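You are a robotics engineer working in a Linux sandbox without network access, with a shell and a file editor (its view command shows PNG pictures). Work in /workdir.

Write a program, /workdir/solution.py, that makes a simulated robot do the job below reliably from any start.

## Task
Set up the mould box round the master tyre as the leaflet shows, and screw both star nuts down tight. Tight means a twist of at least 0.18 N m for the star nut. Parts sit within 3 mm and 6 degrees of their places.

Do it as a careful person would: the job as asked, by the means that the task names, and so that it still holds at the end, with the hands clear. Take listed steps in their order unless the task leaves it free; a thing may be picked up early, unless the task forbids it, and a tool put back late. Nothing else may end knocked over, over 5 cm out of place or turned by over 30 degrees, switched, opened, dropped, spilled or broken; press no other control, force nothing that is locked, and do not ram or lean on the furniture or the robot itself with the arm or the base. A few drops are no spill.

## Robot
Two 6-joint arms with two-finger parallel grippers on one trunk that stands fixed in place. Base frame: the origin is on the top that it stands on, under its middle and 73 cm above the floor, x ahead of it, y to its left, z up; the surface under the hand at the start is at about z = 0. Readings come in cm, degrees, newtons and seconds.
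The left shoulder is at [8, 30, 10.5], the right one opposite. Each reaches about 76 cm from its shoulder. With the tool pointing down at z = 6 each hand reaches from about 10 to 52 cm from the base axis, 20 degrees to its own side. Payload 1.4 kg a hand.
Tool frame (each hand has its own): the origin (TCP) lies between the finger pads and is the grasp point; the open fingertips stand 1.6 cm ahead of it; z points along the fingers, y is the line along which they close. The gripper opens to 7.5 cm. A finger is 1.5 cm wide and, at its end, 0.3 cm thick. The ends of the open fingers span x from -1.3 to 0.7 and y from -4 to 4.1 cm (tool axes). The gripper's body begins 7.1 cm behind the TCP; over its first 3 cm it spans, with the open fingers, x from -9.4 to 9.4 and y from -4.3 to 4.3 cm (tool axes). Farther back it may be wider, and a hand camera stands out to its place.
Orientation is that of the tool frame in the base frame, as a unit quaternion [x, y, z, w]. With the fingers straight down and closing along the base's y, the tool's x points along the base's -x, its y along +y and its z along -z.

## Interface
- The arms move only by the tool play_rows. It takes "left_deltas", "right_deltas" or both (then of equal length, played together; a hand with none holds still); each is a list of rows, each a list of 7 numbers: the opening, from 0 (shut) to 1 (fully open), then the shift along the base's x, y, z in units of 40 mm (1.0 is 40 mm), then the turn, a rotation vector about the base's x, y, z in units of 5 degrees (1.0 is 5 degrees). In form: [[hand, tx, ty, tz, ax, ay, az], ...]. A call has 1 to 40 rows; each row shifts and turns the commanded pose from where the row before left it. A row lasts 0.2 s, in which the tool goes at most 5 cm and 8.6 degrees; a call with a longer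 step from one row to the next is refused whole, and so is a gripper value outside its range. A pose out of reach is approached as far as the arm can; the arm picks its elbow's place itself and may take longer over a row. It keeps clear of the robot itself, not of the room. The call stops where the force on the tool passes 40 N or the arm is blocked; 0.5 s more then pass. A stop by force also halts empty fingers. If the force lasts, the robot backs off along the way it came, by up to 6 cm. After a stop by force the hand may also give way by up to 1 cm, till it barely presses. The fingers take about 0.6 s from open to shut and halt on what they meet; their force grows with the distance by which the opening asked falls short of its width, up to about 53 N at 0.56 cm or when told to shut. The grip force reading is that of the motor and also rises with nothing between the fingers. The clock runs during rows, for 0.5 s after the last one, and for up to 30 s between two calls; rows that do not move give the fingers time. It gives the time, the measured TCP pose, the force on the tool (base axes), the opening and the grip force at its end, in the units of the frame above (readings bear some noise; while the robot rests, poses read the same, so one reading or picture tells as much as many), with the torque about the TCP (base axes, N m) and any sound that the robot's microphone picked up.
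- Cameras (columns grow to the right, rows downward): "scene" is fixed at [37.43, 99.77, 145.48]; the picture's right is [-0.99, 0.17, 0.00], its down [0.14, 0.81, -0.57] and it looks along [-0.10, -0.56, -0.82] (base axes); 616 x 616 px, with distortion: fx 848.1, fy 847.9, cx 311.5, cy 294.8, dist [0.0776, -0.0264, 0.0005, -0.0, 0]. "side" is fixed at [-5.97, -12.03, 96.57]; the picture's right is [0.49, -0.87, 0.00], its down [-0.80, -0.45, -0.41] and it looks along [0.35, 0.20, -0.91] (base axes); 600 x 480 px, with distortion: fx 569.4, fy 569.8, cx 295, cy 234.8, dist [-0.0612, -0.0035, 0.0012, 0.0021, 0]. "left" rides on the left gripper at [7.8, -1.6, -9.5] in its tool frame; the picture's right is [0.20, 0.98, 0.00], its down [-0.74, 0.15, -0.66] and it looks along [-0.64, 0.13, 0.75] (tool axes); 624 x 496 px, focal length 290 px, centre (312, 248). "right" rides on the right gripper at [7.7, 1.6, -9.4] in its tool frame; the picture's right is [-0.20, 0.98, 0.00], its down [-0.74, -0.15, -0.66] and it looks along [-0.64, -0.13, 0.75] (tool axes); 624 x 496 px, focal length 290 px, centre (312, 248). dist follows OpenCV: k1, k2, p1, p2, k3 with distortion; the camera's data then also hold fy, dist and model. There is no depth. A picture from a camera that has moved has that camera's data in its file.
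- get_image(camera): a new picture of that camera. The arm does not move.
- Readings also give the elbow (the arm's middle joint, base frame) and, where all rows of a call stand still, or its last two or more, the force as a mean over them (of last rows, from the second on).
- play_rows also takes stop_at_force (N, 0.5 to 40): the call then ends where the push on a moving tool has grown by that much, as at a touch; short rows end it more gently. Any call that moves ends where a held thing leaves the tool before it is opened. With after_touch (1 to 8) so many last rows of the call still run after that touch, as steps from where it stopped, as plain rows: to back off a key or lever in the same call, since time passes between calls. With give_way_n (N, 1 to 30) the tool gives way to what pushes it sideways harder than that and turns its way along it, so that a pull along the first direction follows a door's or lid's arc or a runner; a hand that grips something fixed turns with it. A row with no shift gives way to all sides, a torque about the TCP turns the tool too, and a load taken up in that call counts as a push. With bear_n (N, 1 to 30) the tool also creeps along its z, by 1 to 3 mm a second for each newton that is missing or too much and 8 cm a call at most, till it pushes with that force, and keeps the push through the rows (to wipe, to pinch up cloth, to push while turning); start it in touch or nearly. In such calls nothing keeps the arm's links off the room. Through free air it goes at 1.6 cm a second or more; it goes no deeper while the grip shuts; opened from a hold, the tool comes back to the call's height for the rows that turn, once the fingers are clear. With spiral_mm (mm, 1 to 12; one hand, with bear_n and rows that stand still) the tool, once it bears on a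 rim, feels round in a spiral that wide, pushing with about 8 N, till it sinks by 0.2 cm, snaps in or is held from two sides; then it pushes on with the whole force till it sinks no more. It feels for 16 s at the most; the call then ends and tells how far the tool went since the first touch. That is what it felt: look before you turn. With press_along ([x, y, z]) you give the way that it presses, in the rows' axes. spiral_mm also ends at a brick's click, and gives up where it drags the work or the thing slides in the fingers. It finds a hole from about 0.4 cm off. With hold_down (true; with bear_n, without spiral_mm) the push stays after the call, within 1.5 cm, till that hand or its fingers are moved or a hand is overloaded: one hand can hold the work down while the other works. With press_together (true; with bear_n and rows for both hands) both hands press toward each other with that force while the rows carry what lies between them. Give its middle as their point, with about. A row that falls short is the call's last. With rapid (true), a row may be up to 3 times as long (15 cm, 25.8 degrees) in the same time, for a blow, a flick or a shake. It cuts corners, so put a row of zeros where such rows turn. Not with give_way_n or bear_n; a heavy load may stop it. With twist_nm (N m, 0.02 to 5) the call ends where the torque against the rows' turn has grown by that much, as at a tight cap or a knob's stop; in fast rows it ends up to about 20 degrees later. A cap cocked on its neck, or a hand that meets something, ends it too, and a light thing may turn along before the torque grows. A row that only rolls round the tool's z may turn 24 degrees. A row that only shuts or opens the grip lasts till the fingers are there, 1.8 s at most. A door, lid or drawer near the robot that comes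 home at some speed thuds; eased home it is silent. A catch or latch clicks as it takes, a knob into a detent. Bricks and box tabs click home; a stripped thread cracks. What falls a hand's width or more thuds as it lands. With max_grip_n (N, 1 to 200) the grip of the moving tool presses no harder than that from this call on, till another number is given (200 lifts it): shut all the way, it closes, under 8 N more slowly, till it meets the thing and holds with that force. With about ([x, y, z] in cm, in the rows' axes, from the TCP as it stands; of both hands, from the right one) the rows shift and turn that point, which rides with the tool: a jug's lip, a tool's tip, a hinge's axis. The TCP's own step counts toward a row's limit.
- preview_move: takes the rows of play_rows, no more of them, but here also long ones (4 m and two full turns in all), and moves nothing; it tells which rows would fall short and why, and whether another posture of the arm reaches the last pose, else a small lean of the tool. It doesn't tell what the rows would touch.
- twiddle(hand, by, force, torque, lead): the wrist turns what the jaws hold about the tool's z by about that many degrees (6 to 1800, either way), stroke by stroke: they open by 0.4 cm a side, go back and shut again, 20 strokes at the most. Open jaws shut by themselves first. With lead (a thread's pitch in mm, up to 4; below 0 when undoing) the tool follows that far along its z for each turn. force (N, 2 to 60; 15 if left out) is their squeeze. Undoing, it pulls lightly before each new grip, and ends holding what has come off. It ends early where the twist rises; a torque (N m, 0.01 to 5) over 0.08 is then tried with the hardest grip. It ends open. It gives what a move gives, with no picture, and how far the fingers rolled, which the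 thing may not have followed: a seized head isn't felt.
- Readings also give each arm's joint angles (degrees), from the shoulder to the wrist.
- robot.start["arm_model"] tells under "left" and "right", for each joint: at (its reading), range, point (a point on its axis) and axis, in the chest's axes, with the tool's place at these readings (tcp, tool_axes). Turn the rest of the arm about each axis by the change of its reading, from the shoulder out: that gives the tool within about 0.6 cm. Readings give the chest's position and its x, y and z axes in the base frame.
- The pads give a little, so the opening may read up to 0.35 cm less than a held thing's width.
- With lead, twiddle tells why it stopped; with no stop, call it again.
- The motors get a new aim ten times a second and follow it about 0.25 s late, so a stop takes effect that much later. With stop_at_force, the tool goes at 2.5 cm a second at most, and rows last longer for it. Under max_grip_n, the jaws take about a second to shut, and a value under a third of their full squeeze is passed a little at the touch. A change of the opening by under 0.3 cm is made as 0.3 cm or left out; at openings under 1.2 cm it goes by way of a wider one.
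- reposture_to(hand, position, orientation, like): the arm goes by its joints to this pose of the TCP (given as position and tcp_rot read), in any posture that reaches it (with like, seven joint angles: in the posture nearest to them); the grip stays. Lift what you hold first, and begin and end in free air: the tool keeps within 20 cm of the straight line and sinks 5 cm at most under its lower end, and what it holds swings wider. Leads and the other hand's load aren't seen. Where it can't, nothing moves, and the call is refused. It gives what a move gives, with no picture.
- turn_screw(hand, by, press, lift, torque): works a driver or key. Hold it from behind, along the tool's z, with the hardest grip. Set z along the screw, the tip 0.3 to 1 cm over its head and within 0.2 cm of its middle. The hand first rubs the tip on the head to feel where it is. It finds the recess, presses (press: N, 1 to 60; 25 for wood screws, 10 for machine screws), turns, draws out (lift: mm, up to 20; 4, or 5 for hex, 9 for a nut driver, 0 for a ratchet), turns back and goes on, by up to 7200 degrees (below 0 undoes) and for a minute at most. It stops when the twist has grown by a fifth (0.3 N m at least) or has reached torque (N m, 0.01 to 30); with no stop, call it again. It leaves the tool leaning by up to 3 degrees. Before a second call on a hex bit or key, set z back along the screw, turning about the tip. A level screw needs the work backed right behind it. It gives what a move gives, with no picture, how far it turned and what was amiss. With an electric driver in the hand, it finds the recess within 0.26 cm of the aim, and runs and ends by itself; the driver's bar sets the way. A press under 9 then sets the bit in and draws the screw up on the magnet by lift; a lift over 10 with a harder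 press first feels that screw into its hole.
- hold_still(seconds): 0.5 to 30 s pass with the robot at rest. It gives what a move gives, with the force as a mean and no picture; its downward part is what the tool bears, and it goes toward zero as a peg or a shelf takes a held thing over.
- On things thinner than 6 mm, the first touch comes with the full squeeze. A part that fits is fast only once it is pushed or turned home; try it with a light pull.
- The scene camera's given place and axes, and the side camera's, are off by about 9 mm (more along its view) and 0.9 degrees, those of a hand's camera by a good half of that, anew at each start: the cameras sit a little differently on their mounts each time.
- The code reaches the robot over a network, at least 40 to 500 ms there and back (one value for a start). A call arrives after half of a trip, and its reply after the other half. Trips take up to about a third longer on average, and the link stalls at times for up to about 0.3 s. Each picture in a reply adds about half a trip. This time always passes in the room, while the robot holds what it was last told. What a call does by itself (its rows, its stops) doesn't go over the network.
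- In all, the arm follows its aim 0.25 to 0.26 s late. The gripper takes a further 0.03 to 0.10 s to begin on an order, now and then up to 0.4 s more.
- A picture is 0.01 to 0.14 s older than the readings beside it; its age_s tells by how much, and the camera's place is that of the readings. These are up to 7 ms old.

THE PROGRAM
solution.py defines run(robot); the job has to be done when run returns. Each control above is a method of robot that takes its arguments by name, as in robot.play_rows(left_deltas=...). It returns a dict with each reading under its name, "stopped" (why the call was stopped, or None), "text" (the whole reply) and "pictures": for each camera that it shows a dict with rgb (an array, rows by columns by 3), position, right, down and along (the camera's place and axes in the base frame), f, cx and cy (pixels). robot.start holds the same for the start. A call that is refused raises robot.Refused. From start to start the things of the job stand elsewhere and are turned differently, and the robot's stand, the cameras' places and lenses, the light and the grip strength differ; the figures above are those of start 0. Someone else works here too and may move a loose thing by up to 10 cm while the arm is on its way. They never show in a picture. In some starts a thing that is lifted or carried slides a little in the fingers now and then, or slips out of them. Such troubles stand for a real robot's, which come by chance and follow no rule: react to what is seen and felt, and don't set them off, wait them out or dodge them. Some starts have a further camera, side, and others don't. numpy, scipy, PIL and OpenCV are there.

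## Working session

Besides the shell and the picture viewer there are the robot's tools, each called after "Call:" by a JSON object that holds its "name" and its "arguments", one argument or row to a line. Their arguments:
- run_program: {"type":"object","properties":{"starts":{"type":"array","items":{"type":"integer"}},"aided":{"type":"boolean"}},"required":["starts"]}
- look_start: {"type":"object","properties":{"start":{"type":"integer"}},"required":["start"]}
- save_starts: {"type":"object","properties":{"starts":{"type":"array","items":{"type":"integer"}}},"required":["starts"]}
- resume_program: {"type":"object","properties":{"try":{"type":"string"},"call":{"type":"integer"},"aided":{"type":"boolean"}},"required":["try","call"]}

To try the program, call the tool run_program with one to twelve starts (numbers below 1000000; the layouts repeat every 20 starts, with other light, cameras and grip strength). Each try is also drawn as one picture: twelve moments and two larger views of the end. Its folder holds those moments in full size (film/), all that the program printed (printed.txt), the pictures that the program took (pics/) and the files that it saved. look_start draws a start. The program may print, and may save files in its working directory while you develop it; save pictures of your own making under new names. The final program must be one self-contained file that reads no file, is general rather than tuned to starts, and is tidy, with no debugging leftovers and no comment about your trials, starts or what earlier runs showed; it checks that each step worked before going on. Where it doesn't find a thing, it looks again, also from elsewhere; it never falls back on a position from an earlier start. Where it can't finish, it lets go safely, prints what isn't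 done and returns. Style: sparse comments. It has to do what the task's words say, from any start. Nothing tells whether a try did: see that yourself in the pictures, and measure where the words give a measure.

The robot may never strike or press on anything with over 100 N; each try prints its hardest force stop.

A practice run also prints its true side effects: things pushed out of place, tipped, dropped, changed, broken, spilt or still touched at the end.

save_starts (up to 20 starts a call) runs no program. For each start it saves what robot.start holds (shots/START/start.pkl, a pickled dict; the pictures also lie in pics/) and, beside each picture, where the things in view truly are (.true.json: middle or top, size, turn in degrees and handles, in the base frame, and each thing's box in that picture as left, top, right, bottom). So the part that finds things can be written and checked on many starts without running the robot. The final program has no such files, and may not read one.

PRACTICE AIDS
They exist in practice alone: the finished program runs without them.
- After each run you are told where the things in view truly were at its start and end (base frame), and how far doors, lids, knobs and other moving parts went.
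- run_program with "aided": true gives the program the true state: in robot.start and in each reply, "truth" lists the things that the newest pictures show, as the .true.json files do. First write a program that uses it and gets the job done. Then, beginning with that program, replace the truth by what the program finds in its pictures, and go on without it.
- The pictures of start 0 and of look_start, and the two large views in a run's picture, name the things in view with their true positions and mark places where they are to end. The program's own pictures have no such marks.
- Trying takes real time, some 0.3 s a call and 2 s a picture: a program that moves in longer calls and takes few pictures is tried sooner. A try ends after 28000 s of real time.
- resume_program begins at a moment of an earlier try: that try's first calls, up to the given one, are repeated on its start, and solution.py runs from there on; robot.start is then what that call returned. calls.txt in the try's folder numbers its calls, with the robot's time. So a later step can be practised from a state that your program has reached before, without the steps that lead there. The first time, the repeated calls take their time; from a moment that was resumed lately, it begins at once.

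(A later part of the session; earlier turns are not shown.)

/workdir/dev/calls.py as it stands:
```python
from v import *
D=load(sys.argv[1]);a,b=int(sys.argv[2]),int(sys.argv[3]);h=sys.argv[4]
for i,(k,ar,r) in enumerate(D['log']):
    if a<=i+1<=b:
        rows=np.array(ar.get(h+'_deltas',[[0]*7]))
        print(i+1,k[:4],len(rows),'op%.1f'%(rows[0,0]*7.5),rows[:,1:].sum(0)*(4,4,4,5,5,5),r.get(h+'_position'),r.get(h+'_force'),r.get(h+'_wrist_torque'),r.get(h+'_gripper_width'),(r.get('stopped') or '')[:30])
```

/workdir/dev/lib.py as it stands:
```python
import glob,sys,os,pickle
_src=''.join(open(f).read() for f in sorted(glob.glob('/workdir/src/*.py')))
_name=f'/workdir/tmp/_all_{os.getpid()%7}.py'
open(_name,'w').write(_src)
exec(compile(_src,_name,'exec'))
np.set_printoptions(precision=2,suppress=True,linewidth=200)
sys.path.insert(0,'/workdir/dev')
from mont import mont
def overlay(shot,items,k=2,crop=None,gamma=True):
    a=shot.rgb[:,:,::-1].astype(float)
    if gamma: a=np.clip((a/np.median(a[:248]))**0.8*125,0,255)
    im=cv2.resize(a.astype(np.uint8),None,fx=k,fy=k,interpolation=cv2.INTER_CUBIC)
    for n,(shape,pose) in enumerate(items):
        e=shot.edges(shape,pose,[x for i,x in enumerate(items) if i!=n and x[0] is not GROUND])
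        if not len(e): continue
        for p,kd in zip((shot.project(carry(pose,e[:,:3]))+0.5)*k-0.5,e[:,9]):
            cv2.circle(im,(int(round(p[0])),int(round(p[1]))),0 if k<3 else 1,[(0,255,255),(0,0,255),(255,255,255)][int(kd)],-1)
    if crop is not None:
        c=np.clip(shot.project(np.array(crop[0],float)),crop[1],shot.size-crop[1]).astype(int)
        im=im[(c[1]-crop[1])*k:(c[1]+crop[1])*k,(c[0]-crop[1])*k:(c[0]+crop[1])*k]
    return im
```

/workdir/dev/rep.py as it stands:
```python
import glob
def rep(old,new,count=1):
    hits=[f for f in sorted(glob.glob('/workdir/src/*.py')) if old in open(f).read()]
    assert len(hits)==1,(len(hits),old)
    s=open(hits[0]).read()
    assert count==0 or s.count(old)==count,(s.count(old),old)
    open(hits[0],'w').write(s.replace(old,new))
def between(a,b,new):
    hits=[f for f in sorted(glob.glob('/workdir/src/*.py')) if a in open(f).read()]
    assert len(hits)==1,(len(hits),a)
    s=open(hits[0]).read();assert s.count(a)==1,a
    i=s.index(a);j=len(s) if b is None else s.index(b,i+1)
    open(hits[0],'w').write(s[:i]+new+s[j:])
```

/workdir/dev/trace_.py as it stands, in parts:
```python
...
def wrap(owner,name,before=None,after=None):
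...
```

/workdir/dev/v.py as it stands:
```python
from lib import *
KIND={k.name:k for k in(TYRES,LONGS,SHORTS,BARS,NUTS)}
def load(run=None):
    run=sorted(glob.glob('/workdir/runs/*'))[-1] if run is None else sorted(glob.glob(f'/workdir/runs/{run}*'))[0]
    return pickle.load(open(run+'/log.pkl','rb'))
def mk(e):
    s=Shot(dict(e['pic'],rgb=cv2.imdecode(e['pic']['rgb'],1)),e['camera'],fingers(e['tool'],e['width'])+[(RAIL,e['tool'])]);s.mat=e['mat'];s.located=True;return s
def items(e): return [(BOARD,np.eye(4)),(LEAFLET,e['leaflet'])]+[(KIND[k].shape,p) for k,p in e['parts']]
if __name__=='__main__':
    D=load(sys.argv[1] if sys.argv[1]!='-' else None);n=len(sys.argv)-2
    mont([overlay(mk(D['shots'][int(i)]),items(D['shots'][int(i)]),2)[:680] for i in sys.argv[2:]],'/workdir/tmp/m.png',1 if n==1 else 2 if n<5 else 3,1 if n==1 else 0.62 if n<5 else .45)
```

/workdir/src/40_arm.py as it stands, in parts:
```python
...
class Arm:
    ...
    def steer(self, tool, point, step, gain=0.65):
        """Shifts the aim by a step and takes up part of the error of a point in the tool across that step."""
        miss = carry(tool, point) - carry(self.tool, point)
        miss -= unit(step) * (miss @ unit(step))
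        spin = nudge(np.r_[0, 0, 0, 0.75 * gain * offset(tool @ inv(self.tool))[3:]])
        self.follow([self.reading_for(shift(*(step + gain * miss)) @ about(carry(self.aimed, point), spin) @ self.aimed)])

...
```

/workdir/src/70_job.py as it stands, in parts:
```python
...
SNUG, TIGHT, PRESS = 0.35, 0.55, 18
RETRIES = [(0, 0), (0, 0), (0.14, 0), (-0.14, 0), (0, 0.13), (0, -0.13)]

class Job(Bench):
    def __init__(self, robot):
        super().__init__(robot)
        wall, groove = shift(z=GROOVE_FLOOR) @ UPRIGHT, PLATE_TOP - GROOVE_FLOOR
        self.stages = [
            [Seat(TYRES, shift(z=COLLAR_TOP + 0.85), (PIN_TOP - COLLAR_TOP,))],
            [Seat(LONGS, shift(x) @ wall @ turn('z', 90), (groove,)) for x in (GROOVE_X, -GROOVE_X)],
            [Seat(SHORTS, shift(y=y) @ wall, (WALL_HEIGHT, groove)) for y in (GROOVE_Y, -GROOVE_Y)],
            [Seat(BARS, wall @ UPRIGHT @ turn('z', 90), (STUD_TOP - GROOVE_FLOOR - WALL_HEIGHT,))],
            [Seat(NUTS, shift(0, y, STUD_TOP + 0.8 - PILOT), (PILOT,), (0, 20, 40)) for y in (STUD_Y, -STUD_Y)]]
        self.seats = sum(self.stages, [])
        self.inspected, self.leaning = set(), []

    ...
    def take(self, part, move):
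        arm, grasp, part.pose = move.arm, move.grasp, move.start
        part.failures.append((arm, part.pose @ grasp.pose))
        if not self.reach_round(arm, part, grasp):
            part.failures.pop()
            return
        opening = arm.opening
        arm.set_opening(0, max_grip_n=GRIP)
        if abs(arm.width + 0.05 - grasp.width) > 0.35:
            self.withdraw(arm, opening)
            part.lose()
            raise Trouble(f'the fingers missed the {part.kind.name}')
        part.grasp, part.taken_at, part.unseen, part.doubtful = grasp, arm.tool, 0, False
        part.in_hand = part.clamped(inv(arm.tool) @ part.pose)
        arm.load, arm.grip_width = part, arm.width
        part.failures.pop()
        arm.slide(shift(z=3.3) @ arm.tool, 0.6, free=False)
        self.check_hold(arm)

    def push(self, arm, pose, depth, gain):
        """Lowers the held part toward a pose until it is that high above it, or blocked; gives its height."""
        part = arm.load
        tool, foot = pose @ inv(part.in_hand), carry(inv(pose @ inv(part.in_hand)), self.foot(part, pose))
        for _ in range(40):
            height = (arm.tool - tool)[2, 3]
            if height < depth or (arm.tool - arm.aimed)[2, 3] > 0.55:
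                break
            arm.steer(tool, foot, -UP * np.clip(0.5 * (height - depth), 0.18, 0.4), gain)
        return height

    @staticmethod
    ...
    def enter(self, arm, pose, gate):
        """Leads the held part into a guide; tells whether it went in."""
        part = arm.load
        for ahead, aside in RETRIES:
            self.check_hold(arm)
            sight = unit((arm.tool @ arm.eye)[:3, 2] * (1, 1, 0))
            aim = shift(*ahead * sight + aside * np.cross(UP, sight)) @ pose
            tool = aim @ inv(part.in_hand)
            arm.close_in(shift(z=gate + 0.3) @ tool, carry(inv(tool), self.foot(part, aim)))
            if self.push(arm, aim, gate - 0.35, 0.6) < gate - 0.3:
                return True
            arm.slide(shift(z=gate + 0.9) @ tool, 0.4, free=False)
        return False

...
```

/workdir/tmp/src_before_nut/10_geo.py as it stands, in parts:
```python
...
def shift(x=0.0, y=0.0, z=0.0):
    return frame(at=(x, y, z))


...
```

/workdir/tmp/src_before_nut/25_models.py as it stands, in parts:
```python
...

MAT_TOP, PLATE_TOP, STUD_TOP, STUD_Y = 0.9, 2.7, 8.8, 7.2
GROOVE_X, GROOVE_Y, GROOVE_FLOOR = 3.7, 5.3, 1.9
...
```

```bash
cd /workdir/dev; python calls.py 027_start6 399 413 left | cut -c1-150; python calls.py 027_start11 385 394 left | cut -c1-150;  python calls.py 027_start11 465 475 right | cut -c1-150;  python calls.py 027_start11 524 537 left | cut -c1-150
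```

```text
399 play 1 op0.0 [-0.    0.01 -0.2   0.16  0.01 -0.  ] [36.73, 14.95, 11.02] [1.0, -0.7, 0.1] [0.0, 0.01, 0.04] 3.74 
400 play 1 op0.0 [ 0.01  0.01 -0.18  0.17  0.    0.03] [36.74, 15.0, 10.95] [1.0, -0.4, -0.6] [-0.03, -0.02, 0.0] 3.74 
401 play 1 op0.0 [-0.   -0.02 -0.12  0.01  0.08  0.05] [36.79, 15.03, 10.9] [-2.3, -0.2, -1.7] [0.02, -0.03, -0.07] 3.74 
402 play 1 op0.0 [-0.04 -0.04 -0.08  0.06  0.11 -0.  ] [36.71, 14.88, 10.87] [2.1, -1.1, 2.0] [0.01, 0.03, -0.05] 3.74 
403 play 1 op0.0 [ 0.01  0.05 -0.06  0.06  0.11  0.03] [36.71, 15.04, 10.75] [-0.5, 0.2, -0.1] [0.02, 0.0, -0.01] 3.74 
404 play 1 op0.0 [ 0.01 -0.05  0.04  0.01  0.06 -0.05] [36.71, 15.03, 10.74] [1.0, -0.9, 0.1] [0.02, 0.01, -0.02] 3.74 
405 play 1 op0.0 [ 0.   -0.04 -0.29  0.01  0.06 -0.05] [36.71, 14.93, 10.48] [-5.3, 3.2, -2.5] [-0.08, 0.01, 0.01] 3.74 
406 play 1 op0.0 [-0.    0.02 -0.18 -0.05  0.06 -0.01] [36.78, 14.94, 10.47] [2.2, -2.0, 2.8] [0.0, 0.05, -0.02] 3.74 
407 play 1 op0.0 [-0.05  0.01 -0.18 -0.02  0.09 -0.06] [36.7, 14.9, 10.19] [1.2, 0.3, -0.1] [-0.02, 0.07, -0.02] 3.74 
408 play 1 op0.0 [-0.    0.03 -0.18 -0.02  0.01 -0.06] [36.68, 14.95, 9.95] [0.8, -1.6, 1.2] [0.08, 0.06, 0.01] 3.74 
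409 play 1 op0.0 [ 0.   -0.   -0.4   0.01 -0.02 -0.04] [36.73, 15.02, 9.55] [0.7, -1.1, 2.7] [-0.01, 0.08, 0.03] 3.74 
410 play 1 op0.0 [-0.02 -0.03 -0.4   0.01 -0.02 -0.09] [36.64, 14.92, 9.28] [0.3, -0.2, 0.5] [0.05, 0.03, 0.01] 3.74 
411 play 1 op0.0 [ 0.01  0.01 -0.4   0.03  0.   -0.04] [36.66, 14.94, 9.19] [2.4, -1.5, 4.5] [-0.05, 0.04, 0.0] 3.74 
412 play 1 op0.0 [ 0.    0.   -0.4   0.03  0.   -0.04] [36.66, 14.95, 9.17] [4.7, -2.4, 7.4] [0.1, 0.09, 0.01] 3.74 
413 play 10 op0.0 [ 0.04  0.05  3.76 -0.12 -0.64  0.19] [36.57, 14.96, 11.69] [0.1, 0.2, -0.6] [-0.03, -0.04, -0.04] 3.74 
385 play 1 op0.0 [-0.05  0.03 -0.2  -0.09 -0.18  0.09] [36.48, 5.58, 11.29] [2.9, -1.8, 0.9] [-0.01, 0.09, -0.02] 3.75 
386 play 1 op0.0 [-0.01  0.02  0.04 -0.19 -0.15  0.12] [36.47, 5.65, 11.39] [1.8, -1.1, 1.0] [0.0, 0.04, 0.01] 3.75 
387 play 1 op0.0 [-0.01 -0.03 -0.35 -0.02 -0.01 -0.02] [36.42, 5.58, 11.08] [3.1, -2.2, 1.5] [-0.01, 0.03, 0.03] 3.75 
388 play 1 op0.0 [ 0.01  0.02 -0.2   0.03  0.02 -0.06] [36.42, 5.63, 10.8] [2.3, -2.2, 0.5] [0.05, 0.06, 0.01] 3.75 
389 play 1 op0.0 [ 0.01 -0.02 -0.18  0.03  0.01 -0.06] [36.44, 5.62, 10.59] [1.1, -2.6, 0.3] [0.03, 0.03, -0.01] 3.75 
390 play 1 op0.0 [-0.01 -0.01 -0.4   0.   -0.02 -0.04] [36.43, 5.59, 10.22] [2.4, -2.0, -0.8] [0.0, 0.04, -0.02] 3.75 
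391 play 1 op0.0 [-0.01  0.01 -0.4   0.01 -0.02 -0.04] [36.39, 5.59, 9.84] [2.8, -2.8, 0.2] [0.03, 0.04, 0.06] 3.75 
392 play 1 op0.0 [ 0.01  0.01 -0.4   0.04  0.01  0.05] [36.4, 5.59, 9.72] [3.8, -2.9, 2.6] [0.01, 0.04, 0.04] 3.75 
393 play 1 op0.0 [ 0.    0.01 -0.4   0.04  0.   -0.  ] [36.4, 5.61, 9.7] [4.2, -3.4, 4.2] [0.06, 0.07, 0.01] 3.75 
394 play 9 op0.0 [-0.02 -0.01  3.43  0.13 -0.13  0.08] [36.41, 5.55, 12.69] [-2.2, 2.7, -1.7] [-0.06, -0.03, -0.05] 3.75 
465 play 1 op0.0 [-0.02 -0.06 -0.18 -0.17  0.18 -0.07] [35.88, 5.92, 11.31] [-2.4, -2.3, -2.5] [0.05, -0.03, 0.0] 3.75 
466 play 1 op0.0 [-0.02  0.01  0.2  -0.02 -0.01  0.01] [35.81, 5.92, 11.4] [-1.1, -1.3, -2.0] [0.03, 0.01, 0.01] 3.75 
467 play 1 op0.0 [0.03 0.01 0.12 0.01 0.03 0.02] [35.88, 5.94, 11.63] [-3.2, -3.4, -3.9] [0.03, -0.05, 0.02] 3.75 
468 play 1 op0.0 [-0.01 -0.   -0.36 -0.11  0.06  0.02] [35.84, 6.08, 11.56] [4.5, 3.9, 2.6] [-0.03, 0.04, 0.02] 3.75 
469 play 1 op0.0 [ 0.01 -0.09 -0.33 -0.15  0.11 -0.05] [35.87, 5.94, 11.12] [0.0, 0.4, 0.8] [0.02, 0.03, 0.0] 3.75 
470 play 1 op0.0 [-0.   -0.   -0.18 -0.   -0.04 -0.04] [35.86, 5.98, 10.92] [0.4, 1.0, 0.8] [-0.02, 0.01, 0.0] 3.75 
471 play 1 op0.0 [ 0.01 -0.03 -0.18 -0.05 -0.01  0.  ] [35.82, 5.95, 10.6] [1.2, 1.4, 0.4] [-0.02, 0.01, -0.02] 3.75 
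472 play 1 op0.0 [ 0.02 -0.   -0.4   0.01 -0.06 -0.01] [35.76, 6.0, 10.16] [-2.4, -3.5, -0.8] [-0.01, 0.07, 0.04] 3.75 
473 play 1 op0.0 [ 0.04 -0.02 -0.4   0.04 -0.08 -0.04] [35.98, 5.97, 9.98] [-0.3, -0.7, 0.7] [0.0, 0.0, 0.03] 3.75 
474 play 1 op0.0 [-0.05 -0.01 -0.4  -0.01 -0.03 -0.01] [35.9, 6.04, 9.94] [2.9, 2.5, 3.8] [0.1, 0.0, 0.01] 3.75 
475 play 9 op0.0 [-0.1   0.08  3.52  0.38 -0.38  0.36] [35.8, 5.95, 12.94] [-1.8, -1.9, -1.3] [0.04, -0.02, 0.02] 3.75 
524 play 1 op0.0 [0.04 0.04 0.01 0.07 0.03 0.03] [36.35, 5.79, 10.81] [0.6, -0.1, 0.3] [-0.01, 0.07, -0.02] 3.75 
525 play 1 op0.0 [0.04 0.04 0.02 0.02 0.   0.08] [36.35, 5.8, 10.81] [0.3, -0.5, 0.1] [0.0, -0.02, -0.02] 3.75 
526 play 1 op0.0 [0.04 0.03 0.02 0.02 0.   0.08] [36.4, 5.88, 10.76] [-1.5, 0.6, -1.6] [-0.03, -0.02, 0.0] 3.75 
527 play 1 op0.0 [-0.   -0.02 -0.29  0.02 -0.01  0.  ] [36.41, 5.8, 10.58] [-3.7, 1.8, -1.8] [-0.02, -0.02, 0.0] 3.75 
528 play 1 op0.0 [-0.01  0.04 -0.2   0.04 -0.    0.04] [36.37, 5.81, 10.4] [-0.2, -0.2, -0.6] [0.0, 0.03, -0.04] 3.75 
529 play 1 op0.0 [ 0.02  0.03 -0.18  0.04 -0.07  0.06] [36.41, 5.85, 10.21] [-0.1, 0.6, 1.0] [0.02, 0.0, -0.01] 3.75 
530 play 1 op0.0 [-0.01  0.01 -0.18 -0.01 -0.05  0.02] [36.42, 5.89, 9.97] [-0.5, -0.4, 0.5] [0.03, 0.03, 0.01] 3.75 
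531 play 1 op0.0 [-0.02 -0.01 -0.4  -0.02 -0.06 -0.  ] [36.42, 5.91, 9.51] [-4.0, 1.3, -2.4] [0.02, 0.02, 0.01] 3.75 
532 play 1 op0.0 [-0.02 -0.01 -0.4  -0.   -0.04 -0.03] [36.38, 5.77, 9.22] [0.1, 0.7, 0.4] [0.01, 0.03, 0.01] 3.75 
533 play 1 op0.0 [-0.    0.05 -0.4   0.02 -0.05  0.02] [36.45, 5.86, 8.81] [3.4, -1.9, 1.7] [0.02, 0.09, 0.0] 3.75 
534 play 1 op0.0 [-0.03  0.01 -0.34 -0.02  0.04 -0.  ] [36.4, 5.83, 8.48] [1.1, -0.3, 1.1] [0.04, 0.04, -0.02] 3.75 
535 play 1 op0.0 [-0.01  0.02 -0.18 -0.05  0.02  0.03] [36.37, 5.8, 8.42] [1.2, 0.0, 2.5] [0.07, 0.07, 0.02] 3.75 
536 play 1 op0.0 [-0.    0.04 -0.18  0.    0.06 -0.01] [36.46, 5.91, 8.4] [2.1, -2.4, 4.2] [0.24, 0.08, 0.03] 3.75 
537 play 1 op0.0 [ 0.15 -0.09  0.65 -0.32 -0.46 -0.12] [36.45, 5.87, 8.44] [-1.3, -1.1, -1.6] [0.0, -0.03, 0.02] 3.75 
```

```bash
cd /workdir/dev; python calls.py 027_start6 414 425 left | cut -c1-150; python calls.py 027_start6 435 452 left | cut -c1-150; grep -n -A3 "^ 448 .*place bar" ../runs/027_start6/log.txt | cut -c1-200;  python calls.py 027_start11 426 435 right | cut -c1-150; sed -n '/^ 418.*take bar/,/^ 440/p' ../runs/027_start11/log.txt | cut -c1-200
```

```text
414 play 25 op0.0 [ -4.79 -17.54  -3.75   0.22  -6.44  81.36] [31.86, -2.45, 8.09] [3.9, -5.6, 0.6] [0.04, 0.08, 0.01] 3.74 
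415 play 1 op0.0 [-0.04 -0.08 -0.4  -0.44 -0.14 -0.04] [31.86, -2.44, 7.63] [2.2, -1.6, 0.9] [0.03, 0.0, 0.01] 3.74 
416 play 1 op0.0 [-0.05 -0.08 -0.4  -0.3  -0.07 -0.06] [31.79, -2.51, 7.3] [3.3, -2.5, 1.1] [0.04, 0.05, -0.04] 3.74 
417 play 1 op0.0 [-0.02 -0.05 -0.4  -0.22 -0.04 -0.01] [31.85, -2.56, 6.99] [1.2, -0.7, 0.4] [0.05, 0.0, 0.02] 3.74 
418 play 1 op0.0 [-0.05 -0.02 -0.4  -0.16  0.04 -0.01] [31.81, -2.63, 6.69] [0.6, -1.2, -0.4] [0.01, 0.04, -0.02] 3.74 
419 play 1 op0.0 [-0.04  0.01 -0.4  -0.12  0.04 -0.  ] [31.71, -2.53, 6.06] [0.5, -0.8, -0.4] [0.03, -0.03, -0.04] 3.74 
420 play 1 op0.0 [ 0.01 -0.04 -0.4   0.01 -0.02 -0.03] [31.77, -2.63, 5.87] [1.5, -1.6, -0.8] [0.03, 0.01, 0.01] 3.74 
421 play 1 op0.0 [-0.02  0.01 -0.4   0.06  0.06 -0.02] [31.73, -2.68, 5.49] [0.9, -0.2, -0.1] [0.03, -0.01, 0.01] 3.74 
422 play 1 op0.0 [-0.01  0.03 -0.4   0.1   0.05 -0.02] [31.76, -2.66, 5.34] [1.4, -1.3, 1.0] [0.02, 0.02, 0.02] 3.74 
423 play 1 op0.0 [ 0.2   0.13  0.59  0.81 -0.04  0.23] [31.7, -2.54, 5.65] [1.1, 0.5, 0.0] [-0.01, 0.07, -0.04] 3.74 
424 play 1 op5.3 [0. 0. 0. 0. 0. 0.] [31.77, -2.5, 5.65] [-1.5, 2.4, -0.9] [0.0, 0.03, -0.04] 5.26 
425 play 7 op5.3 [ 0.06  0.09  3.81  1.03 -0.01  0.13] [31.91, -2.45, 9.48] [-0.6, 2.2, -0.1] [-0.04, -0.02, -0.01] 5.26 
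435 get_ 1 op0.0 [0 0 0 0 0 0] None None None None 
436 play 1 op5.8 [-0.03 -0.02 -0.5   0.03 -0.08 -0.17] [31.65, -2.38, 5.32] [-1.6, 1.5, 0.9] [-0.01, 0.04, -0.02] 5.77 
437 play 1 op5.8 [-0.03  0.07 -0.3   0.09 -0.07 -0.16] [31.62, -2.33, 5.0] [2.2, -2.9, 1.6] [0.0, 0.01, 0.0] 5.77 
438 play 1 op5.8 [-0.02  0.03 -0.45  0.03 -0.05  0.01] [31.61, -2.21, 4.42] [2.3, -2.1, 1.2] [0.01, 0.03, -0.05] 5.77 
439 play 1 op5.8 [-0.02 -0.05 -0.45 -0.17  0.04 -0.05] [31.6, -2.25, 4.0] [0.3, -0.7, 0.0] [0.05, 0.0, -0.04] 5.77 
440 play 1 op5.8 [-0.02 -0.02 -0.45 -0.05  0.09 -0.04] [31.56, -2.31, 3.68] [0.9, -0.3, 1.5] [0.0, 0.02, 0.0] 5.77 
441 play 1 op5.8 [ 0.01  0.02 -0.2  -0.05  0.1   0.02] [31.59, -2.26, 3.55] [-0.1, 0.6, 0.7] [0.03, -0.02, 0.0] 5.77 
442 play 1 op5.8 [-0.01 -0.02 -0.1   0.01  0.15  0.02] [31.62, -2.24, 3.26] [-0.7, 1.2, 0.9] [0.08, 0.0, 0.04] 5.77 
443 play 1 op5.8 [-0.03 -0.03  0.13  0.05 -0.02  0.08] [31.55, -2.26, 3.25] [-1.6, 2.3, 0.3] [0.0, -0.06, -0.01] 5.77 
444 play 1 op5.8 [ 0.02 -0.02  0.14 -0.01 -0.01  0.14] [31.51, -2.27, 3.3] [-5.7, 6.4, -1.6] [-0.08, 0.05, -0.04] 5.77 
445 play 1 op5.8 [ 0.05 -0.01  0.1  -0.17 -0.04  0.08] [31.67, -2.28, 3.44] [2.8, -2.7, 0.9] [0.05, -0.03, -0.07] 5.77 
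446 play 1 op0.0 [0. 0. 0. 0. 0. 0.] [31.64, -2.31, 3.38] [-0.9, -0.5, 1.0] [0.03, 0.0, 0.01] 3.74 
447 play 5 op0.0 [ 0.1   0.14  2.95  0.59 -0.29 -0.15] [31.61, -2.19, 5.94] [-5.0, 7.0, -2.5] [-0.03, -0.05, -0.02] 3.74 
448 get_ 1 op0.0 [0 0 0 0 0 0] None None None None 
449 play 21 op0.0 [ 4.28 17.01  6.36 -2.72  3.73 96.92] [36.01, 14.69, 12.72] [-3.3, -0.3, -1.3] [0.0, 0.0, -0.1] 3.16 
450 get_ 1 op0.0 [0 0 0 0 0 0] None None None None 
451 play 7 op0.0 [ 0.16 -0.12  3.42  0.76 -0.02 -0.36] [35.9, 14.73, 15.87] [-4.4, 1.9, -3.4] [-0.03, -0.03, -0.02] 3.16 
452 play 22 op0.0 [ -4.13 -17.01  -8.01   4.42  -6.08 -95.79] [32.03, -2.28, 7.82] [4.7, -5.8, 1.6] [0.06, 0.03, 0.01] 3.16 
127: 448  576s  place bar
128-Trouble: the bar does not sit in the fingers as it should
129- 451  584s  put_back bar
130- 461  596s   push: stop at 1.66 (want -0.30) err (0.32 -0.03 1.63 -0.46 -0.50 0.03) [9.3s]
426 play 1 op5.8 [ 0.05 -0.08 -0.41  0.19 -0.01 -0.01] [39.69, -7.45, 3.58] [0.8, 2.6, 1.8] [0.03, 0.02, 0.0] 5.7 
427 play 1 op5.8 [ 0.03 -0.02 -0.19  0.14  0.07  0.04] [39.71, -7.48, 3.56] [1.3, 1.4, 1.4] [0.04, -0.03, 0.02] 5.7 
428 play 1 op5.8 [ 0.01  0.01 -0.17 -0.12  0.02 -0.06] [39.7, -7.46, 3.55] [1.3, 1.3, 1.7] [0.03, 0.05, -0.05] 5.7 
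429 play 1 op5.8 [ 0.02 -0.01 -0.17 -0.12  0.02 -0.06] [39.66, -7.45, 3.51] [-4.6, -4.1, -1.2] [0.06, 0.01, 0.07] 5.7 
430 play 1 op5.8 [ 0.04 -0.01 -0.13 -0.07  0.02  0.01] [39.68, -7.49, 3.51] [-0.8, -0.7, 2.0] [0.04, 0.03, 0.0] 5.7 
431 play 1 op0.0 [0. 0. 0. 0. 0. 0.] [40.02, -7.24, 3.55] [-3.7, -3.9, 1.4] [0.04, 0.03, 0.12] 3.4 
432 play 1 op0.0 [ 0.08  0.23  0.72  0.6  -0.89  0.42] [40.31, -7.32, 4.19] [-2.6, -3.1, -0.6] [0.07, 0.02, 0.03] 0.59 stopped in row 1 (right hand):
433 play 1 op0.0 [ 0.  0.  0. -0. -0. -0.] [40.38, -7.44, 4.21] [1.5, 1.2, 1.0] [-0.04, -0.01, 0.0] 0.0 
434 play 1 op1.0 [0. 0. 0. 0. 0. 0.] [40.37, -7.4, 4.18] [1.1, 1.3, -0.2] [-0.07, 0.0, 0.01] 1.0 
435 play 6 op1.0 [ 0.17  0.59  2.91 -0.06  0.02 -0.14] [40.52, -7.07, 7.2] [0.2, -0.2, -1.5] [0.02, -0.1, -0.04] 1.0 
 418  534s  take bar
 420  541s   locate: True #86 sh0.94 n168/sh0.94 n168 (0.00 -0.02 -0.05 0.18 -0.18 0.28) (2.48 -13.89 1.36) yaw-8 tilt13.9 TRUE (2.50 -13.60 1.39) yaw-9 tilt14 
 422  542s   locate: True #87 sh0.87 n164/sh0.87 n164 (0.02 -0.01 -0.00 -0.08 -0.02 -0.02) (2.50 -13.90 1.36) yaw-8 tilt14.0 TRUE (2.50 -13.60 1.39) yaw-9 tilt14 
   >> 432 stopped in row 1 (right hand): the held thing left the tool
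Trouble: stopped in row 1 (right hand): the held thing left the tool; the commanded pose is now the measured one
 435  556s  first_move: bar left w3.8 lean24/20 -> (0.00 0.00 6.70) yaw-90 tilt0.0 checks25 
 435  556s  take bar
 438  565s   locate: True #88 sh0.70 n96/sh0.80 n117 (-0.23 0.35 -0.36 0.55 0.99 -0.27) (2.27 -13.55 0.99) yaw-9 tilt13.6 TRUE (2.20 -13.40 0.95) yaw-9 tilt0 
 440  566s   locate: True #89 sh0.70 n96/sh0.91 n156 LOOSE(-0.04 0.10 -0.13 13.28 -3.24 -0.07) (2.23 -13.45 0.87) yaw-9 tilt0.4 TRUE (2.20 -13.40 0.95) yaw-9 tilt0 
```

```bash
cd /workdir/dev; cat > /tmp/e.py <<'EOF'
from rep import *
rep('''        for _ in range(40):
            height = (arm.tool - tool)[2, 3]
            if height < depth or (arm.tool - arm.aimed)[2, 3] > 0.55:
                break
            arm.steer(tool, foot, -UP * np.clip(0.5 * (height - depth), 0.18, 0.4), gain)
        return height
''','''        level, in_vain = np.inf, 0.0
        for _ in range(40):
            height = (arm.tool - tool)[2, 3]
            if height < level - 0.12:
                level, in_vain = height, 0.0
            if height < depth or in_vain > 0.35 and (arm.tool - arm.aimed)[2, 3] > 0.55:
                break
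            step = np.clip(0.5 * (height - depth), 0.18, 0.4)
            in_vain += step
            arm.steer(tool, foot, -step * UP, gain)
        return height
''')
rep("if abs(arm.width + 0.05 - grasp.width) > 0.35:","if abs(arm.width + 0.05 - grasp.width) > (0.65 if part.kind is TYRES else 0.35):")
rep("(STUD_TOP - GROOVE_FLOOR - WALL_HEIGHT,))],","(STUD_TOP - wall_top, STUD_SHOULDER - wall_top))],")
rep("wall, groove = shift(z=GROOVE_FLOOR) @ UPRIGHT, PLATE_TOP - GROOVE_FLOOR\n","wall, groove, wall_top = shift(z=GROOVE_FLOOR) @ UPRIGHT, PLATE_TOP - GROOVE_FLOOR, GROOVE_FLOOR + WALL_HEIGHT\n")
rep("MAT_TOP, PLATE_TOP, STUD_TOP, STUD_Y = 0.9, 2.7, 8.8, 7.2","MAT_TOP, PLATE_TOP, STUD_SHOULDER, STUD_TOP, STUD_Y = 0.9, 2.7, 7.48, 8.8, 7.2")
rep("RETRIES = [(0, 0), (0, 0), (0.14, 0), (-0.14, 0), (0, 0.13), (0, -0.13)]","RETRIES = np.array([(0, 0), (0, 0), (1, 0), (-1, 0), (0, 1), (0, -1)])")
rep("for ahead, aside in RETRIES:","for ahead, aside in RETRIES * (0.08 if part.kind is BARS else 0.14):")
EOF
PYTHONPATH=. python /tmp/e.py; cat >> trace_.py <<'EOF'
wrap(Job,'enter',None,lambda r,j,a,p,g:None if r else 'FAILED gate %.2f'%g)
EOF
cat > /workdir/dev/sum.sh <<'EOF'
#!/bin/bash
# usage: sum.sh 029
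for d in /workdir/runs/$1*; do echo "== $(basename $d)"; grep -E "Trouble|tighten|screw:|track_plate|END|Not done|box is|put_back|Error|Traceback|FAILED|straighten|push: stop at (0\.[3-9]|[1-9])" $d/log.txt | sed -E 's/(tighten (True|False) from -?[0-9]+) .*(( -?[0-9]+){7} Fz)/\1 ..\3/; s/ +/ /g; s/\[[0-9.]+s\]//; s/TRUE \(.*\) yaw/T yaw/' | grep -v "tighten False" | cut -c1-${2:-130} | tail -${3:-30}; done
EOF
chmod +x sum.sh; ./sum.sh 027_start11
```

```text
== 027_start11
Trouble: the fingers missed the tyre
 237 324s push: stop at 1.28 (want 0.45) err (0.03 0.02 1.29 0.20 -0.15 -0.06) 
 243 328s push: stop at 1.50 (want 0.45) err (0.03 -0.05 1.51 0.10 -0.12 -0.20) 
 326 416s push: stop at 0.77 (want 0.45) err (0.03 0.10 0.78 0.39 -0.36 0.05) 
 348 442s straighten (-3.70 0.00 4.30) yaw90 tilt0.0
 393 499s push: stop at 0.77 (want -0.30) err (0.01 0.00 0.77 0.33 -0.47 -0.05) 
Trouble: the bar does not go into its place
 394 501s put_back bar
Trouble: stopped in row 1 (right hand): the held thing left the tool; the commanded pose is now the measured one
 474 606s push: stop at 0.79 (want -0.30) err (0.11 -0.03 0.79 -0.22 -0.38 0.04) 
Trouble: the bar does not go into its place
 475 608s put_back bar
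 663 875s screw: turned1089 twist0.00 
 799 1118s tighten True from 40 18 17 25 27 28 Fz 4.7
 804 1124s screw: turned2151 twist0.25 
 808 1129s track_plate: MOVED (0.13 -0.13 -0.00 -0.00 -0.00 -1.72)T yaw-92 tilt0 
 910 1278s tighten True from 321 .. 22 31 24 22 21 27 63 Fz 6.0
 915 1283s screw: turned2175 twist0.50 
 919 1289s track_plate: MOVED (-0.09 -0.20 -0.00 -0.00 -0.00 -3.28)T yaw-93 tilt0 
 938 1316s tighten True from 25 55 72 Fz 3.8
 943 1322s screw: turned2161 twist0.50 
 947 1328s track_plate: MOVED (0.16 -0.63 -0.00 -0.00 -0.00 -5.61)T yaw-96 tilt0 
 950 1336s track_plate: MOVED (0.16 -0.41 -0.01 -0.00 -0.00 -5.67)T yaw-96 tilt0 
The box is built and both nuts are tight.
 956 1351s END real 1777s
```

Call:
{"name": "run_program", "arguments": {
  "starts": [115,116,118,119,103,108,110,112],
  "aided": true
}}

```text
start 115: the program ran to its end; ended at 1279 s after 863 calls; force stops 0; side effects: none; picture: runs/029_start115/film.png
truly, at the start (base frame, cm): master tyre middle [25.0, 29.3, 1.8], turned -86.0 degrees; long mould wall middle [38.7, 37.3, 3.3], turned -90.0 degrees; short mould wall middle [38.7, -15.2, 3.3], turned -90.0 degrees; long mould wall middle [45.2, 37.3, 3.3], turned -90.0 degrees; short mould wall middle [45.2, -15.2, 3.3], turned -90.0 degrees; pouring bar middle [29.7, -6.4, 2.7], turned -179.0 degrees; star nut middle [29.5, -21.0, 1.7], turned -71.0 degrees; star nut middle [30.2, 2.7, 1.7], turned -165.0 degrees; mould base plate middle [36.2, 15.3, 4.9], turned -90.0 degrees; mould project board middle [36.2, 15.3, 1.4], turned -90.0 degrees; mould leaflet middle [62.2, 15.3, 13.3], turned -90.0 degrees; teal resin bottle middle [64.7, -37.2, 6.3], turned -118.0 degrees; yellow resin bottle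 middle [67.7, -27.7, 6.3], turned -98.0 degrees; silicone tub middle [64.7, 64.3, 5.0], turned -76.0 degrees
truly, at the end (base frame, cm): master tyre middle [36.2, 15.3, 4.1], turned -43.0 degrees; long mould wall middle [39.9, 15.3, 4.3], turned -91.0 degrees; short mould wall middle [36.3, 20.6, 4.3], turned 0.0 degrees; long mould wall middle [32.5, 15.4, 4.3], turned -91.0 degrees; short mould wall middle [36.1, 10.1, 4.3], turned 179.0 degrees; pouring bar middle [36.3, 15.4, 8.0], turned 90.0 degrees; star nut middle [36.2, 8.2, 8.3], turned -51.0 degrees; star nut middle [36.3, 22.6, 8.3], turned -130.0 degrees; mould base plate middle [36.2, 15.4, 4.9], turned -90.0 degrees; mould project board middle [36.2, 15.3, 1.4], turned -90.0 degrees; teal resin bottle middle [64.7, -37.2, 6.3], turned -118.0 degrees; yellow resin bottle middle [67.7, -27.7, 6.3], turned -98.0 degrees

start 116: the program ran to its end; ended at 1321 s after 873 calls; force stops 0; side effects: none; picture: runs/029_start116/film.png
truly, at the start (base frame, cm): master tyre middle [22.4, 15.3, 1.8], turned 21.0 degrees; long mould wall middle [38.7, 37.3, 3.3], turned -90.0 degrees; short mould wall middle [38.7, -15.2, 3.3], turned -90.0 degrees; long mould wall middle [45.2, 37.3, 3.3], turned -90.0 degrees; short mould wall middle [45.2, -15.2, 3.3], turned -90.0 degrees; pouring bar middle [41.2, -3.2, 3.1], turned 0.0 degrees; star nut middle [22.6, -11.0, 1.7], turned -76.0 degrees; star nut middle [28.6, -1.8, 1.7], turned 27.0 degrees; mould base plate middle [36.2, 15.3, 4.9], turned -90.0 degrees; mould project board middle [36.2, 15.3, 1.4], turned -90.0 degrees; teal resin bottle middle [64.7, -37.2, 6.3], turned -118.0 degrees; mould leaflet middle [62.6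, 13.9, 13.3], turned -89.0 degrees; yellow resin bottle middle [67.7, -27.7, 6.3], turned -98.0 degrees; silicone tub middle [64.7, 64.3, 5.0], turned -76.0 degrees
truly, at the end (base frame, cm): master tyre middle [36.2, 15.4, 4.1], turned -161.0 degrees; long mould wall middle [39.9, 15.4, 4.3], turned 90.0 degrees; short mould wall middle [36.3, 20.7, 4.3], turned 0.0 degrees; long mould wall middle [32.5, 15.4, 4.3], turned -90.0 degrees; short mould wall middle [36.2, 10.1, 4.3], turned 180.0 degrees; pouring bar middle [36.3, 15.4, 8.0], turned -90.0 degrees; star nut middle [36.3, 22.6, 8.3], turned -10.0 degrees; star nut middle [36.2, 8.2, 8.3], turned -10.0 degrees; mould base plate middle [36.2, 15.4, 4.9], turned -90.0 degrees; mould project board middle [36.2, 15.3, 1.4], turned -90.0 degrees; teal resin bottle middle [64.7, -37.2, 6.3], turned -118.0 degrees; yellow resin bottle middle [67.7, -27.7, 6.3], turned -98.0 degrees

start 118: the program ran to its end; ended at 1164 s after 844 calls; force stops 0; side effects: none; picture: runs/029_start118/film.png
truly, at the start (base frame, cm): master tyre middle [29.4, 29.0, 1.8], turned -3.0 degrees; long mould wall middle [33.7, 22.3, 3.3], turned -90.0 degrees; short mould wall middle [33.7, -30.2, 3.3], turned -90.0 degrees; long mould wall middle [40.2, 22.3, 3.3], turned -90.0 degrees; short mould wall middle [40.2, -30.2, 3.3], turned -90.0 degrees; pouring bar middle [20.2, -26.8, 2.2], turned -72.0 degrees; star nut middle [44.3, -33.4, 1.7], turned -156.0 degrees; star nut middle [37.3, -22.9, 1.7], turned -88.0 degrees; yellow resin bottle middle [62.7, -42.7, 6.3], turned -98.0 degrees; silicone tub middle [59.7, 49.3, 5.0], turned -76.0 degrees; teal resin bottle middle [59.7,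 -52.2, 6.3], turned -118.0 degrees; mould project board middle [31.2, 0.3, 1.4], turned -90.0 degrees; mould base plate middle [31.2, 0.3, 4.9], turned -90.0 degrees; mould leaflet middle [58.0, 0.7, 13.3], turned -89.0 degrees; primer can middle [61.7, 67.3, 7.9], turned -105.0 degrees
truly, at the end (base frame, cm): master tyre middle [31.2, 0.3, 4.1], turned -56.0 degrees; long mould wall middle [34.9, 0.3, 4.3], turned -90.0 degrees; short mould wall middle [31.2, 5.7, 4.3], turned 180.0 degrees; long mould wall middle [27.4, 0.4, 4.3], turned -91.0 degrees; short mould wall middle [31.1, -5.0, 4.3], turned 180.0 degrees; pouring bar middle [31.3, 0.3, 8.0], turned 90.0 degrees; star nut middle [31.1, -6.9, 8.3], turned -172.0 degrees; star nut middle [31.2, 7.5, 8.3], turned -10.0 degrees; silicone tub middle [59.7, 49.3, 5.0], turned -76.0 degrees; teal resin bottle middle [59.7, -52.2, 6.3], turned -118.0 degrees; yellow resin bottle middle [62.7, -42.7, 6.3], turned -98.0 degrees; mould base plate middle [31.2, 0.3, 4.9], turned -90.0 degrees

start 119: the program ran to its end; ended at 1259 s after 839 calls; force stops 0; side effects: none; picture: runs/029_start119/film.png
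truly, at the start (base frame, cm): master tyre middle [22.1, 21.2, 1.8], turned -102.0 degrees; long mould wall middle [38.7, 27.3, 3.3], turned -90.0 degrees; short mould wall middle [38.7, -25.2, 3.3], turned -90.0 degrees; long mould wall middle [45.2, 27.3, 3.3], turned -90.0 degrees; short mould wall middle [45.2, -25.2, 3.3], turned -90.0 degrees; pouring bar middle [35.4, -7.5, 2.2], turned 1.0 degrees; star nut middle [39.3, -32.4, 1.7], turned 65.0 degrees; star nut middle [53.1, -25.5, 1.0], turned -73.0 degrees; mould base plate middle [36.2, 5.3, 4.9], turned -90.0 degrees; mould project board middle [36.2, 5.3, 1.4], turned -90.0 degrees; yellow resin bottle middle [67.7, -37.7, 6.3], turned -98.0 degrees; teal resin bottle middle [64.7, -47.2, 6.3], turned -118.0 degrees; mould leaflet middle [62.7, 5.1, 13.3], turned -91.0 degrees; silicone tub middle [64.7, 54.3, 5.0], turned -76.0 degrees
truly, at the end (base frame, cm): master tyre middle [36.2, 5.3, 4.1], turned 123.0 degrees; long mould wall middle [40.0, 5.2, 4.3], turned -91.0 degrees; short mould wall middle [36.4, 10.6, 4.3], turned 179.0 degrees; long mould wall middle [32.6, 5.3, 4.3], turned 89.0 degrees; short mould wall middle [36.2, 0.0, 4.3], turned 179.0 degrees; pouring bar middle [36.3, 5.2, 8.0], turned 89.0 degrees; star nut middle [36.1, -1.9, 8.3], turned 69.0 degrees; star nut middle [36.4, 12.5, 8.3], turned -11.0 degrees; mould base plate middle [36.2, 5.3, 4.9], turned -91.0 degrees; mould project board middle [36.2, 5.3, 1.4], turned -90.0 degrees; teal resin bottle middle [64.7, -47.2, 6.3], turned -118.0 degrees

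start 103: the program ran to its end; ended at 1172 s after 847 calls; force stops 0; side effects: none; picture: runs/029_start103/film.png
truly, at the start (base frame, cm): master tyre middle [21.0, 11.9, 1.8], turned -7.0 degrees; long mould wall middle [33.7, 22.3, 3.3], turned -90.0 degrees; short mould wall middle [33.7, -30.2, 3.3], turned -90.0 degrees; long mould wall middle [40.2, 22.3, 3.3], turned -90.0 degrees; short mould wall middle [40.2, -30.2, 3.3], turned -90.0 degrees; pouring bar middle [36.2, -18.2, 3.1], turned 0.0 degrees; star nut middle [42.8, -39.5, 0.8], turned 92.0 degrees; star nut middle [48.7, -27.8, 0.8], turned -162.0 degrees; yellow resin bottle middle [62.7, -42.7, 6.3], turned -98.0 degrees; silicone tub middle [59.7, 49.3, 5.0], turned -76.0 degrees; teal resin bottle middle [59.7, -52.2, 6.3], turned -118.0 degrees; mould leaflet middle [57.7, 3.5, 13.3], turned -91.0 degrees; mould project board middle [31.2, 0.3, 1.4], turned -90.0 degrees; mould base plate middle [31.2, 0.3, 4.9], turned -90.0 degrees; primer can middle [61.7, 67.3, 7.9], turned -105.0 degrees
truly, at the end (base frame, cm): master tyre middle [31.2, 0.4, 4.1], turned 106.0 degrees; long mould wall middle [34.9, 0.3, 4.3], turned -90.0 degrees; short mould wall middle [31.2, 5.6, 4.3], turned 0.0 degrees; long mould wall middle [27.5, 0.4, 4.3], turned -90.0 degrees; short mould wall middle [31.2, -5.0, 4.3], turned 0.0 degrees; pouring bar middle [31.3, 0.3, 8.0], turned 90.0 degrees; star nut middle [31.2, 7.5, 8.3], turned -131.0 degrees; star nut middle [31.1, -6.9, 8.3], turned 175.0 degrees; silicone tub middle [59.7, 49.3, 5.0], turned -76.0 degrees; teal resin bottle middle [59.7, -52.2, 6.3], turned -118.0 degrees; yellow resin bottle middle [62.7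, -42.7, 6.3], turned -98.0 degrees; mould base plate middle [31.2, 0.3, 4.9], turned -90.0 degrees

start 108: the program ran to its end; ended at 1328 s after 796 calls; force stops 0; side effects: none; picture: runs/029_start108/film.png
truly, at the start (base frame, cm): master tyre middle [18.1, 15.5, 1.8], turned -17.0 degrees; long mould wall middle [33.7, 32.3, 3.3], turned -90.0 degrees; short mould wall middle [33.7, -20.2, 3.3], turned -90.0 degrees; long mould wall middle [40.2, 32.3, 3.3], turned -90.0 degrees; short mould wall middle [40.2, -20.2, 3.3], turned -90.0 degrees; pouring bar middle [28.9, -29.4, 1.9], turned 171.0 degrees; star nut middle [20.0, 9.0, 1.7], turned 105.0 degrees; star nut middle [31.5, -1.1, 1.7], turned 7.0 degrees; mould base plate middle [31.2, 10.3, 4.9], turned -90.0 degrees; mould project board middle [31.2, 10.3, 1.4], turned -90.0 degrees; yellow resin bottle middle [62.7, -32.7, 6.3], turned -98.0 degrees; teal resin bottle middle [59.7, -42.2, 6.3], turned -118.0 degrees; mould leaflet middle [57.3, 4.5, 13.3], turned -90.0 degrees; silicone tub middle [59.7, 59.3, 5.0], turned -76.0 degrees
truly, at the end (base frame, cm): master tyre middle [31.2, 10.4, 4.1], turned 51.0 degrees; long mould wall middle [34.9, 10.4, 4.3], turned 90.0 degrees; short mould wall middle [31.3, 15.6, 4.3], turned 0.0 degrees; long mould wall middle [27.5, 10.4, 4.3], turned -90.0 degrees; short mould wall middle [31.2, 5.1, 4.3], turned 180.0 degrees; pouring bar middle [31.3, 10.4, 8.0], turned -90.0 degrees; star nut middle [31.2, 17.6, 8.3], turned 150.0 degrees; star nut middle [31.2, 3.2, 8.3], turned 154.0 degrees; mould base plate middle [31.2, 10.4, 4.9], turned -90.0 degrees; mould project board middle [31.2, 10.3, 1.4], turned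 -90.0 degrees; teal resin bottle middle [59.7, -42.2, 6.3], turned -118.0 degrees; yellow resin bottle middle [62.7, -32.7, 6.3], turned -98.0 degrees; silicone tub middle [59.7, 59.3, 5.0], turned -76.0 degrees

start 110: the program ran to its end; ended at 1460 s after 890 calls; force stops 0; side effects: none; picture: runs/029_start110/film.png
truly, at the start (base frame, cm): master tyre middle [32.4, 9.1, 1.8], turned 165.0 degrees; long mould wall middle [38.7, 17.3, 3.3], turned -90.0 degrees; short mould wall middle [38.7, -35.2, 3.3], turned -90.0 degrees; long mould wall middle [45.2, 17.3, 3.3], turned -90.0 degrees; short mould wall middle [45.2, -35.2, 3.3], turned -90.0 degrees; pouring bar middle [29.9, -24.5, 2.2], turned -114.0 degrees; star nut middle [49.5, -38.6, 1.7], turned -144.0 degrees; star nut middle [50.8, -32.8, 1.7], turned -101.0 degrees; mould base plate middle [36.2, -4.7, 4.9], turned -90.0 degrees; mould project board middle [36.2, -4.7, 1.4], turned -90.0 degrees; silicone tub middle [64.7, 44.3, 5.0], turned -76.0 degrees; mould leaflet middle [62.8, -6.9, 13.3], turned -91.0 degrees; yellow resin bottle middle [67.7, -47.7, 6.3], turned -98.0 degrees; teal resin bottle middle [64.7, -57.2, 6.3], turned -118.0 degrees; primer can middle [66.7, 62.3, 7.9], turned -105.0 degrees
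truly, at the end (base frame, cm): master tyre middle [36.3, -4.7, 4.1], turned 152.0 degrees; long mould wall middle [39.9, -4.7, 4.3], turned -90.0 degrees; short mould wall middle [36.2, 0.6, 4.3], turned 0.0 degrees; long mould wall middle [32.5, -4.7, 4.3], turned -90.0 degrees; short mould wall middle [36.3, -10.0, 4.3], turned 0.0 degrees; pouring bar middle [36.3, -4.7, 8.0], turned -90.0 degrees; star nut middle [36.2, 2.5, 8.3], turned -70.0 degrees; star nut middle [36.2, -11.9, 8.3], turned -151.0 degrees; mould base plate middle [36.2, -4.7, 4.9], turned -90.0 degrees; mould project board middle [36.2, -4.7, 1.4], turned -90.0 degrees

start 112: the program ran to its end; ended at 1609 s after 928 calls; force stops 0; side effects: none; picture: runs/029_start112/film.png
truly, at the start (base frame, cm): master tyre middle [24.6, 28.0, 1.8], turned -29.0 degrees; long mould wall middle [38.7, 27.3, 3.3], turned -90.0 degrees; short mould wall middle [38.7, -25.2, 3.3], turned -90.0 degrees; long mould wall middle [45.2, 27.3, 3.3], turned -90.0 degrees; short mould wall middle [45.2, -25.2, 3.3], turned -90.0 degrees; pouring bar middle [33.9, -19.7, 2.2], turned -86.0 degrees; star nut middle [37.5, -32.0, 1.7], turned -44.0 degrees; star nut middle [49.9, -29.2, 1.7], turned 128.0 degrees; mould base plate middle [36.2, 5.3, 4.9], turned -90.0 degrees; mould project board middle [36.2, 5.3, 1.4], turned -90.0 degrees; yellow resin bottle middle [67.7, -37.7, 6.3], turned -98.0 degrees; teal resin bottle middle [64.7, -47.2, 6.3], turned -118.0 degrees; mould leaflet middle [62.6, 5.2, 13.3], turned -89.0 degrees; silicone tub middle [64.7, 54.3, 5.0], turned -76.0 degrees
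truly, at the end (base frame, cm): master tyre middle [35.8, 5.3, 4.1], turned -66.0 degrees; long mould wall middle [39.5, 5.1, 4.3], turned -93.0 degrees; short mould wall middle [36.1, 10.6, 4.3], turned 177.0 degrees; long mould wall middle [32.1, 5.5, 4.3], turned -93.0 degrees; short mould wall middle [35.6, 0.0, 4.3], turned 177.0 degrees; pouring bar middle [35.9, 5.2, 8.0], turned -93.0 degrees; star nut middle [35.5, -1.9, 8.3], turned -56.0 degrees; star nut middle [36.2, 12.5, 8.3], turned 167.0 degrees; mould base plate middle [35.8, 5.3, 4.9], turned -93.0 degrees; mould project board middle [36.2, 5.4, 1.4], turned -90.0 degrees; teal resin bottle middle [64.7, -47.2, 6.3], turned -118.0 degrees
```

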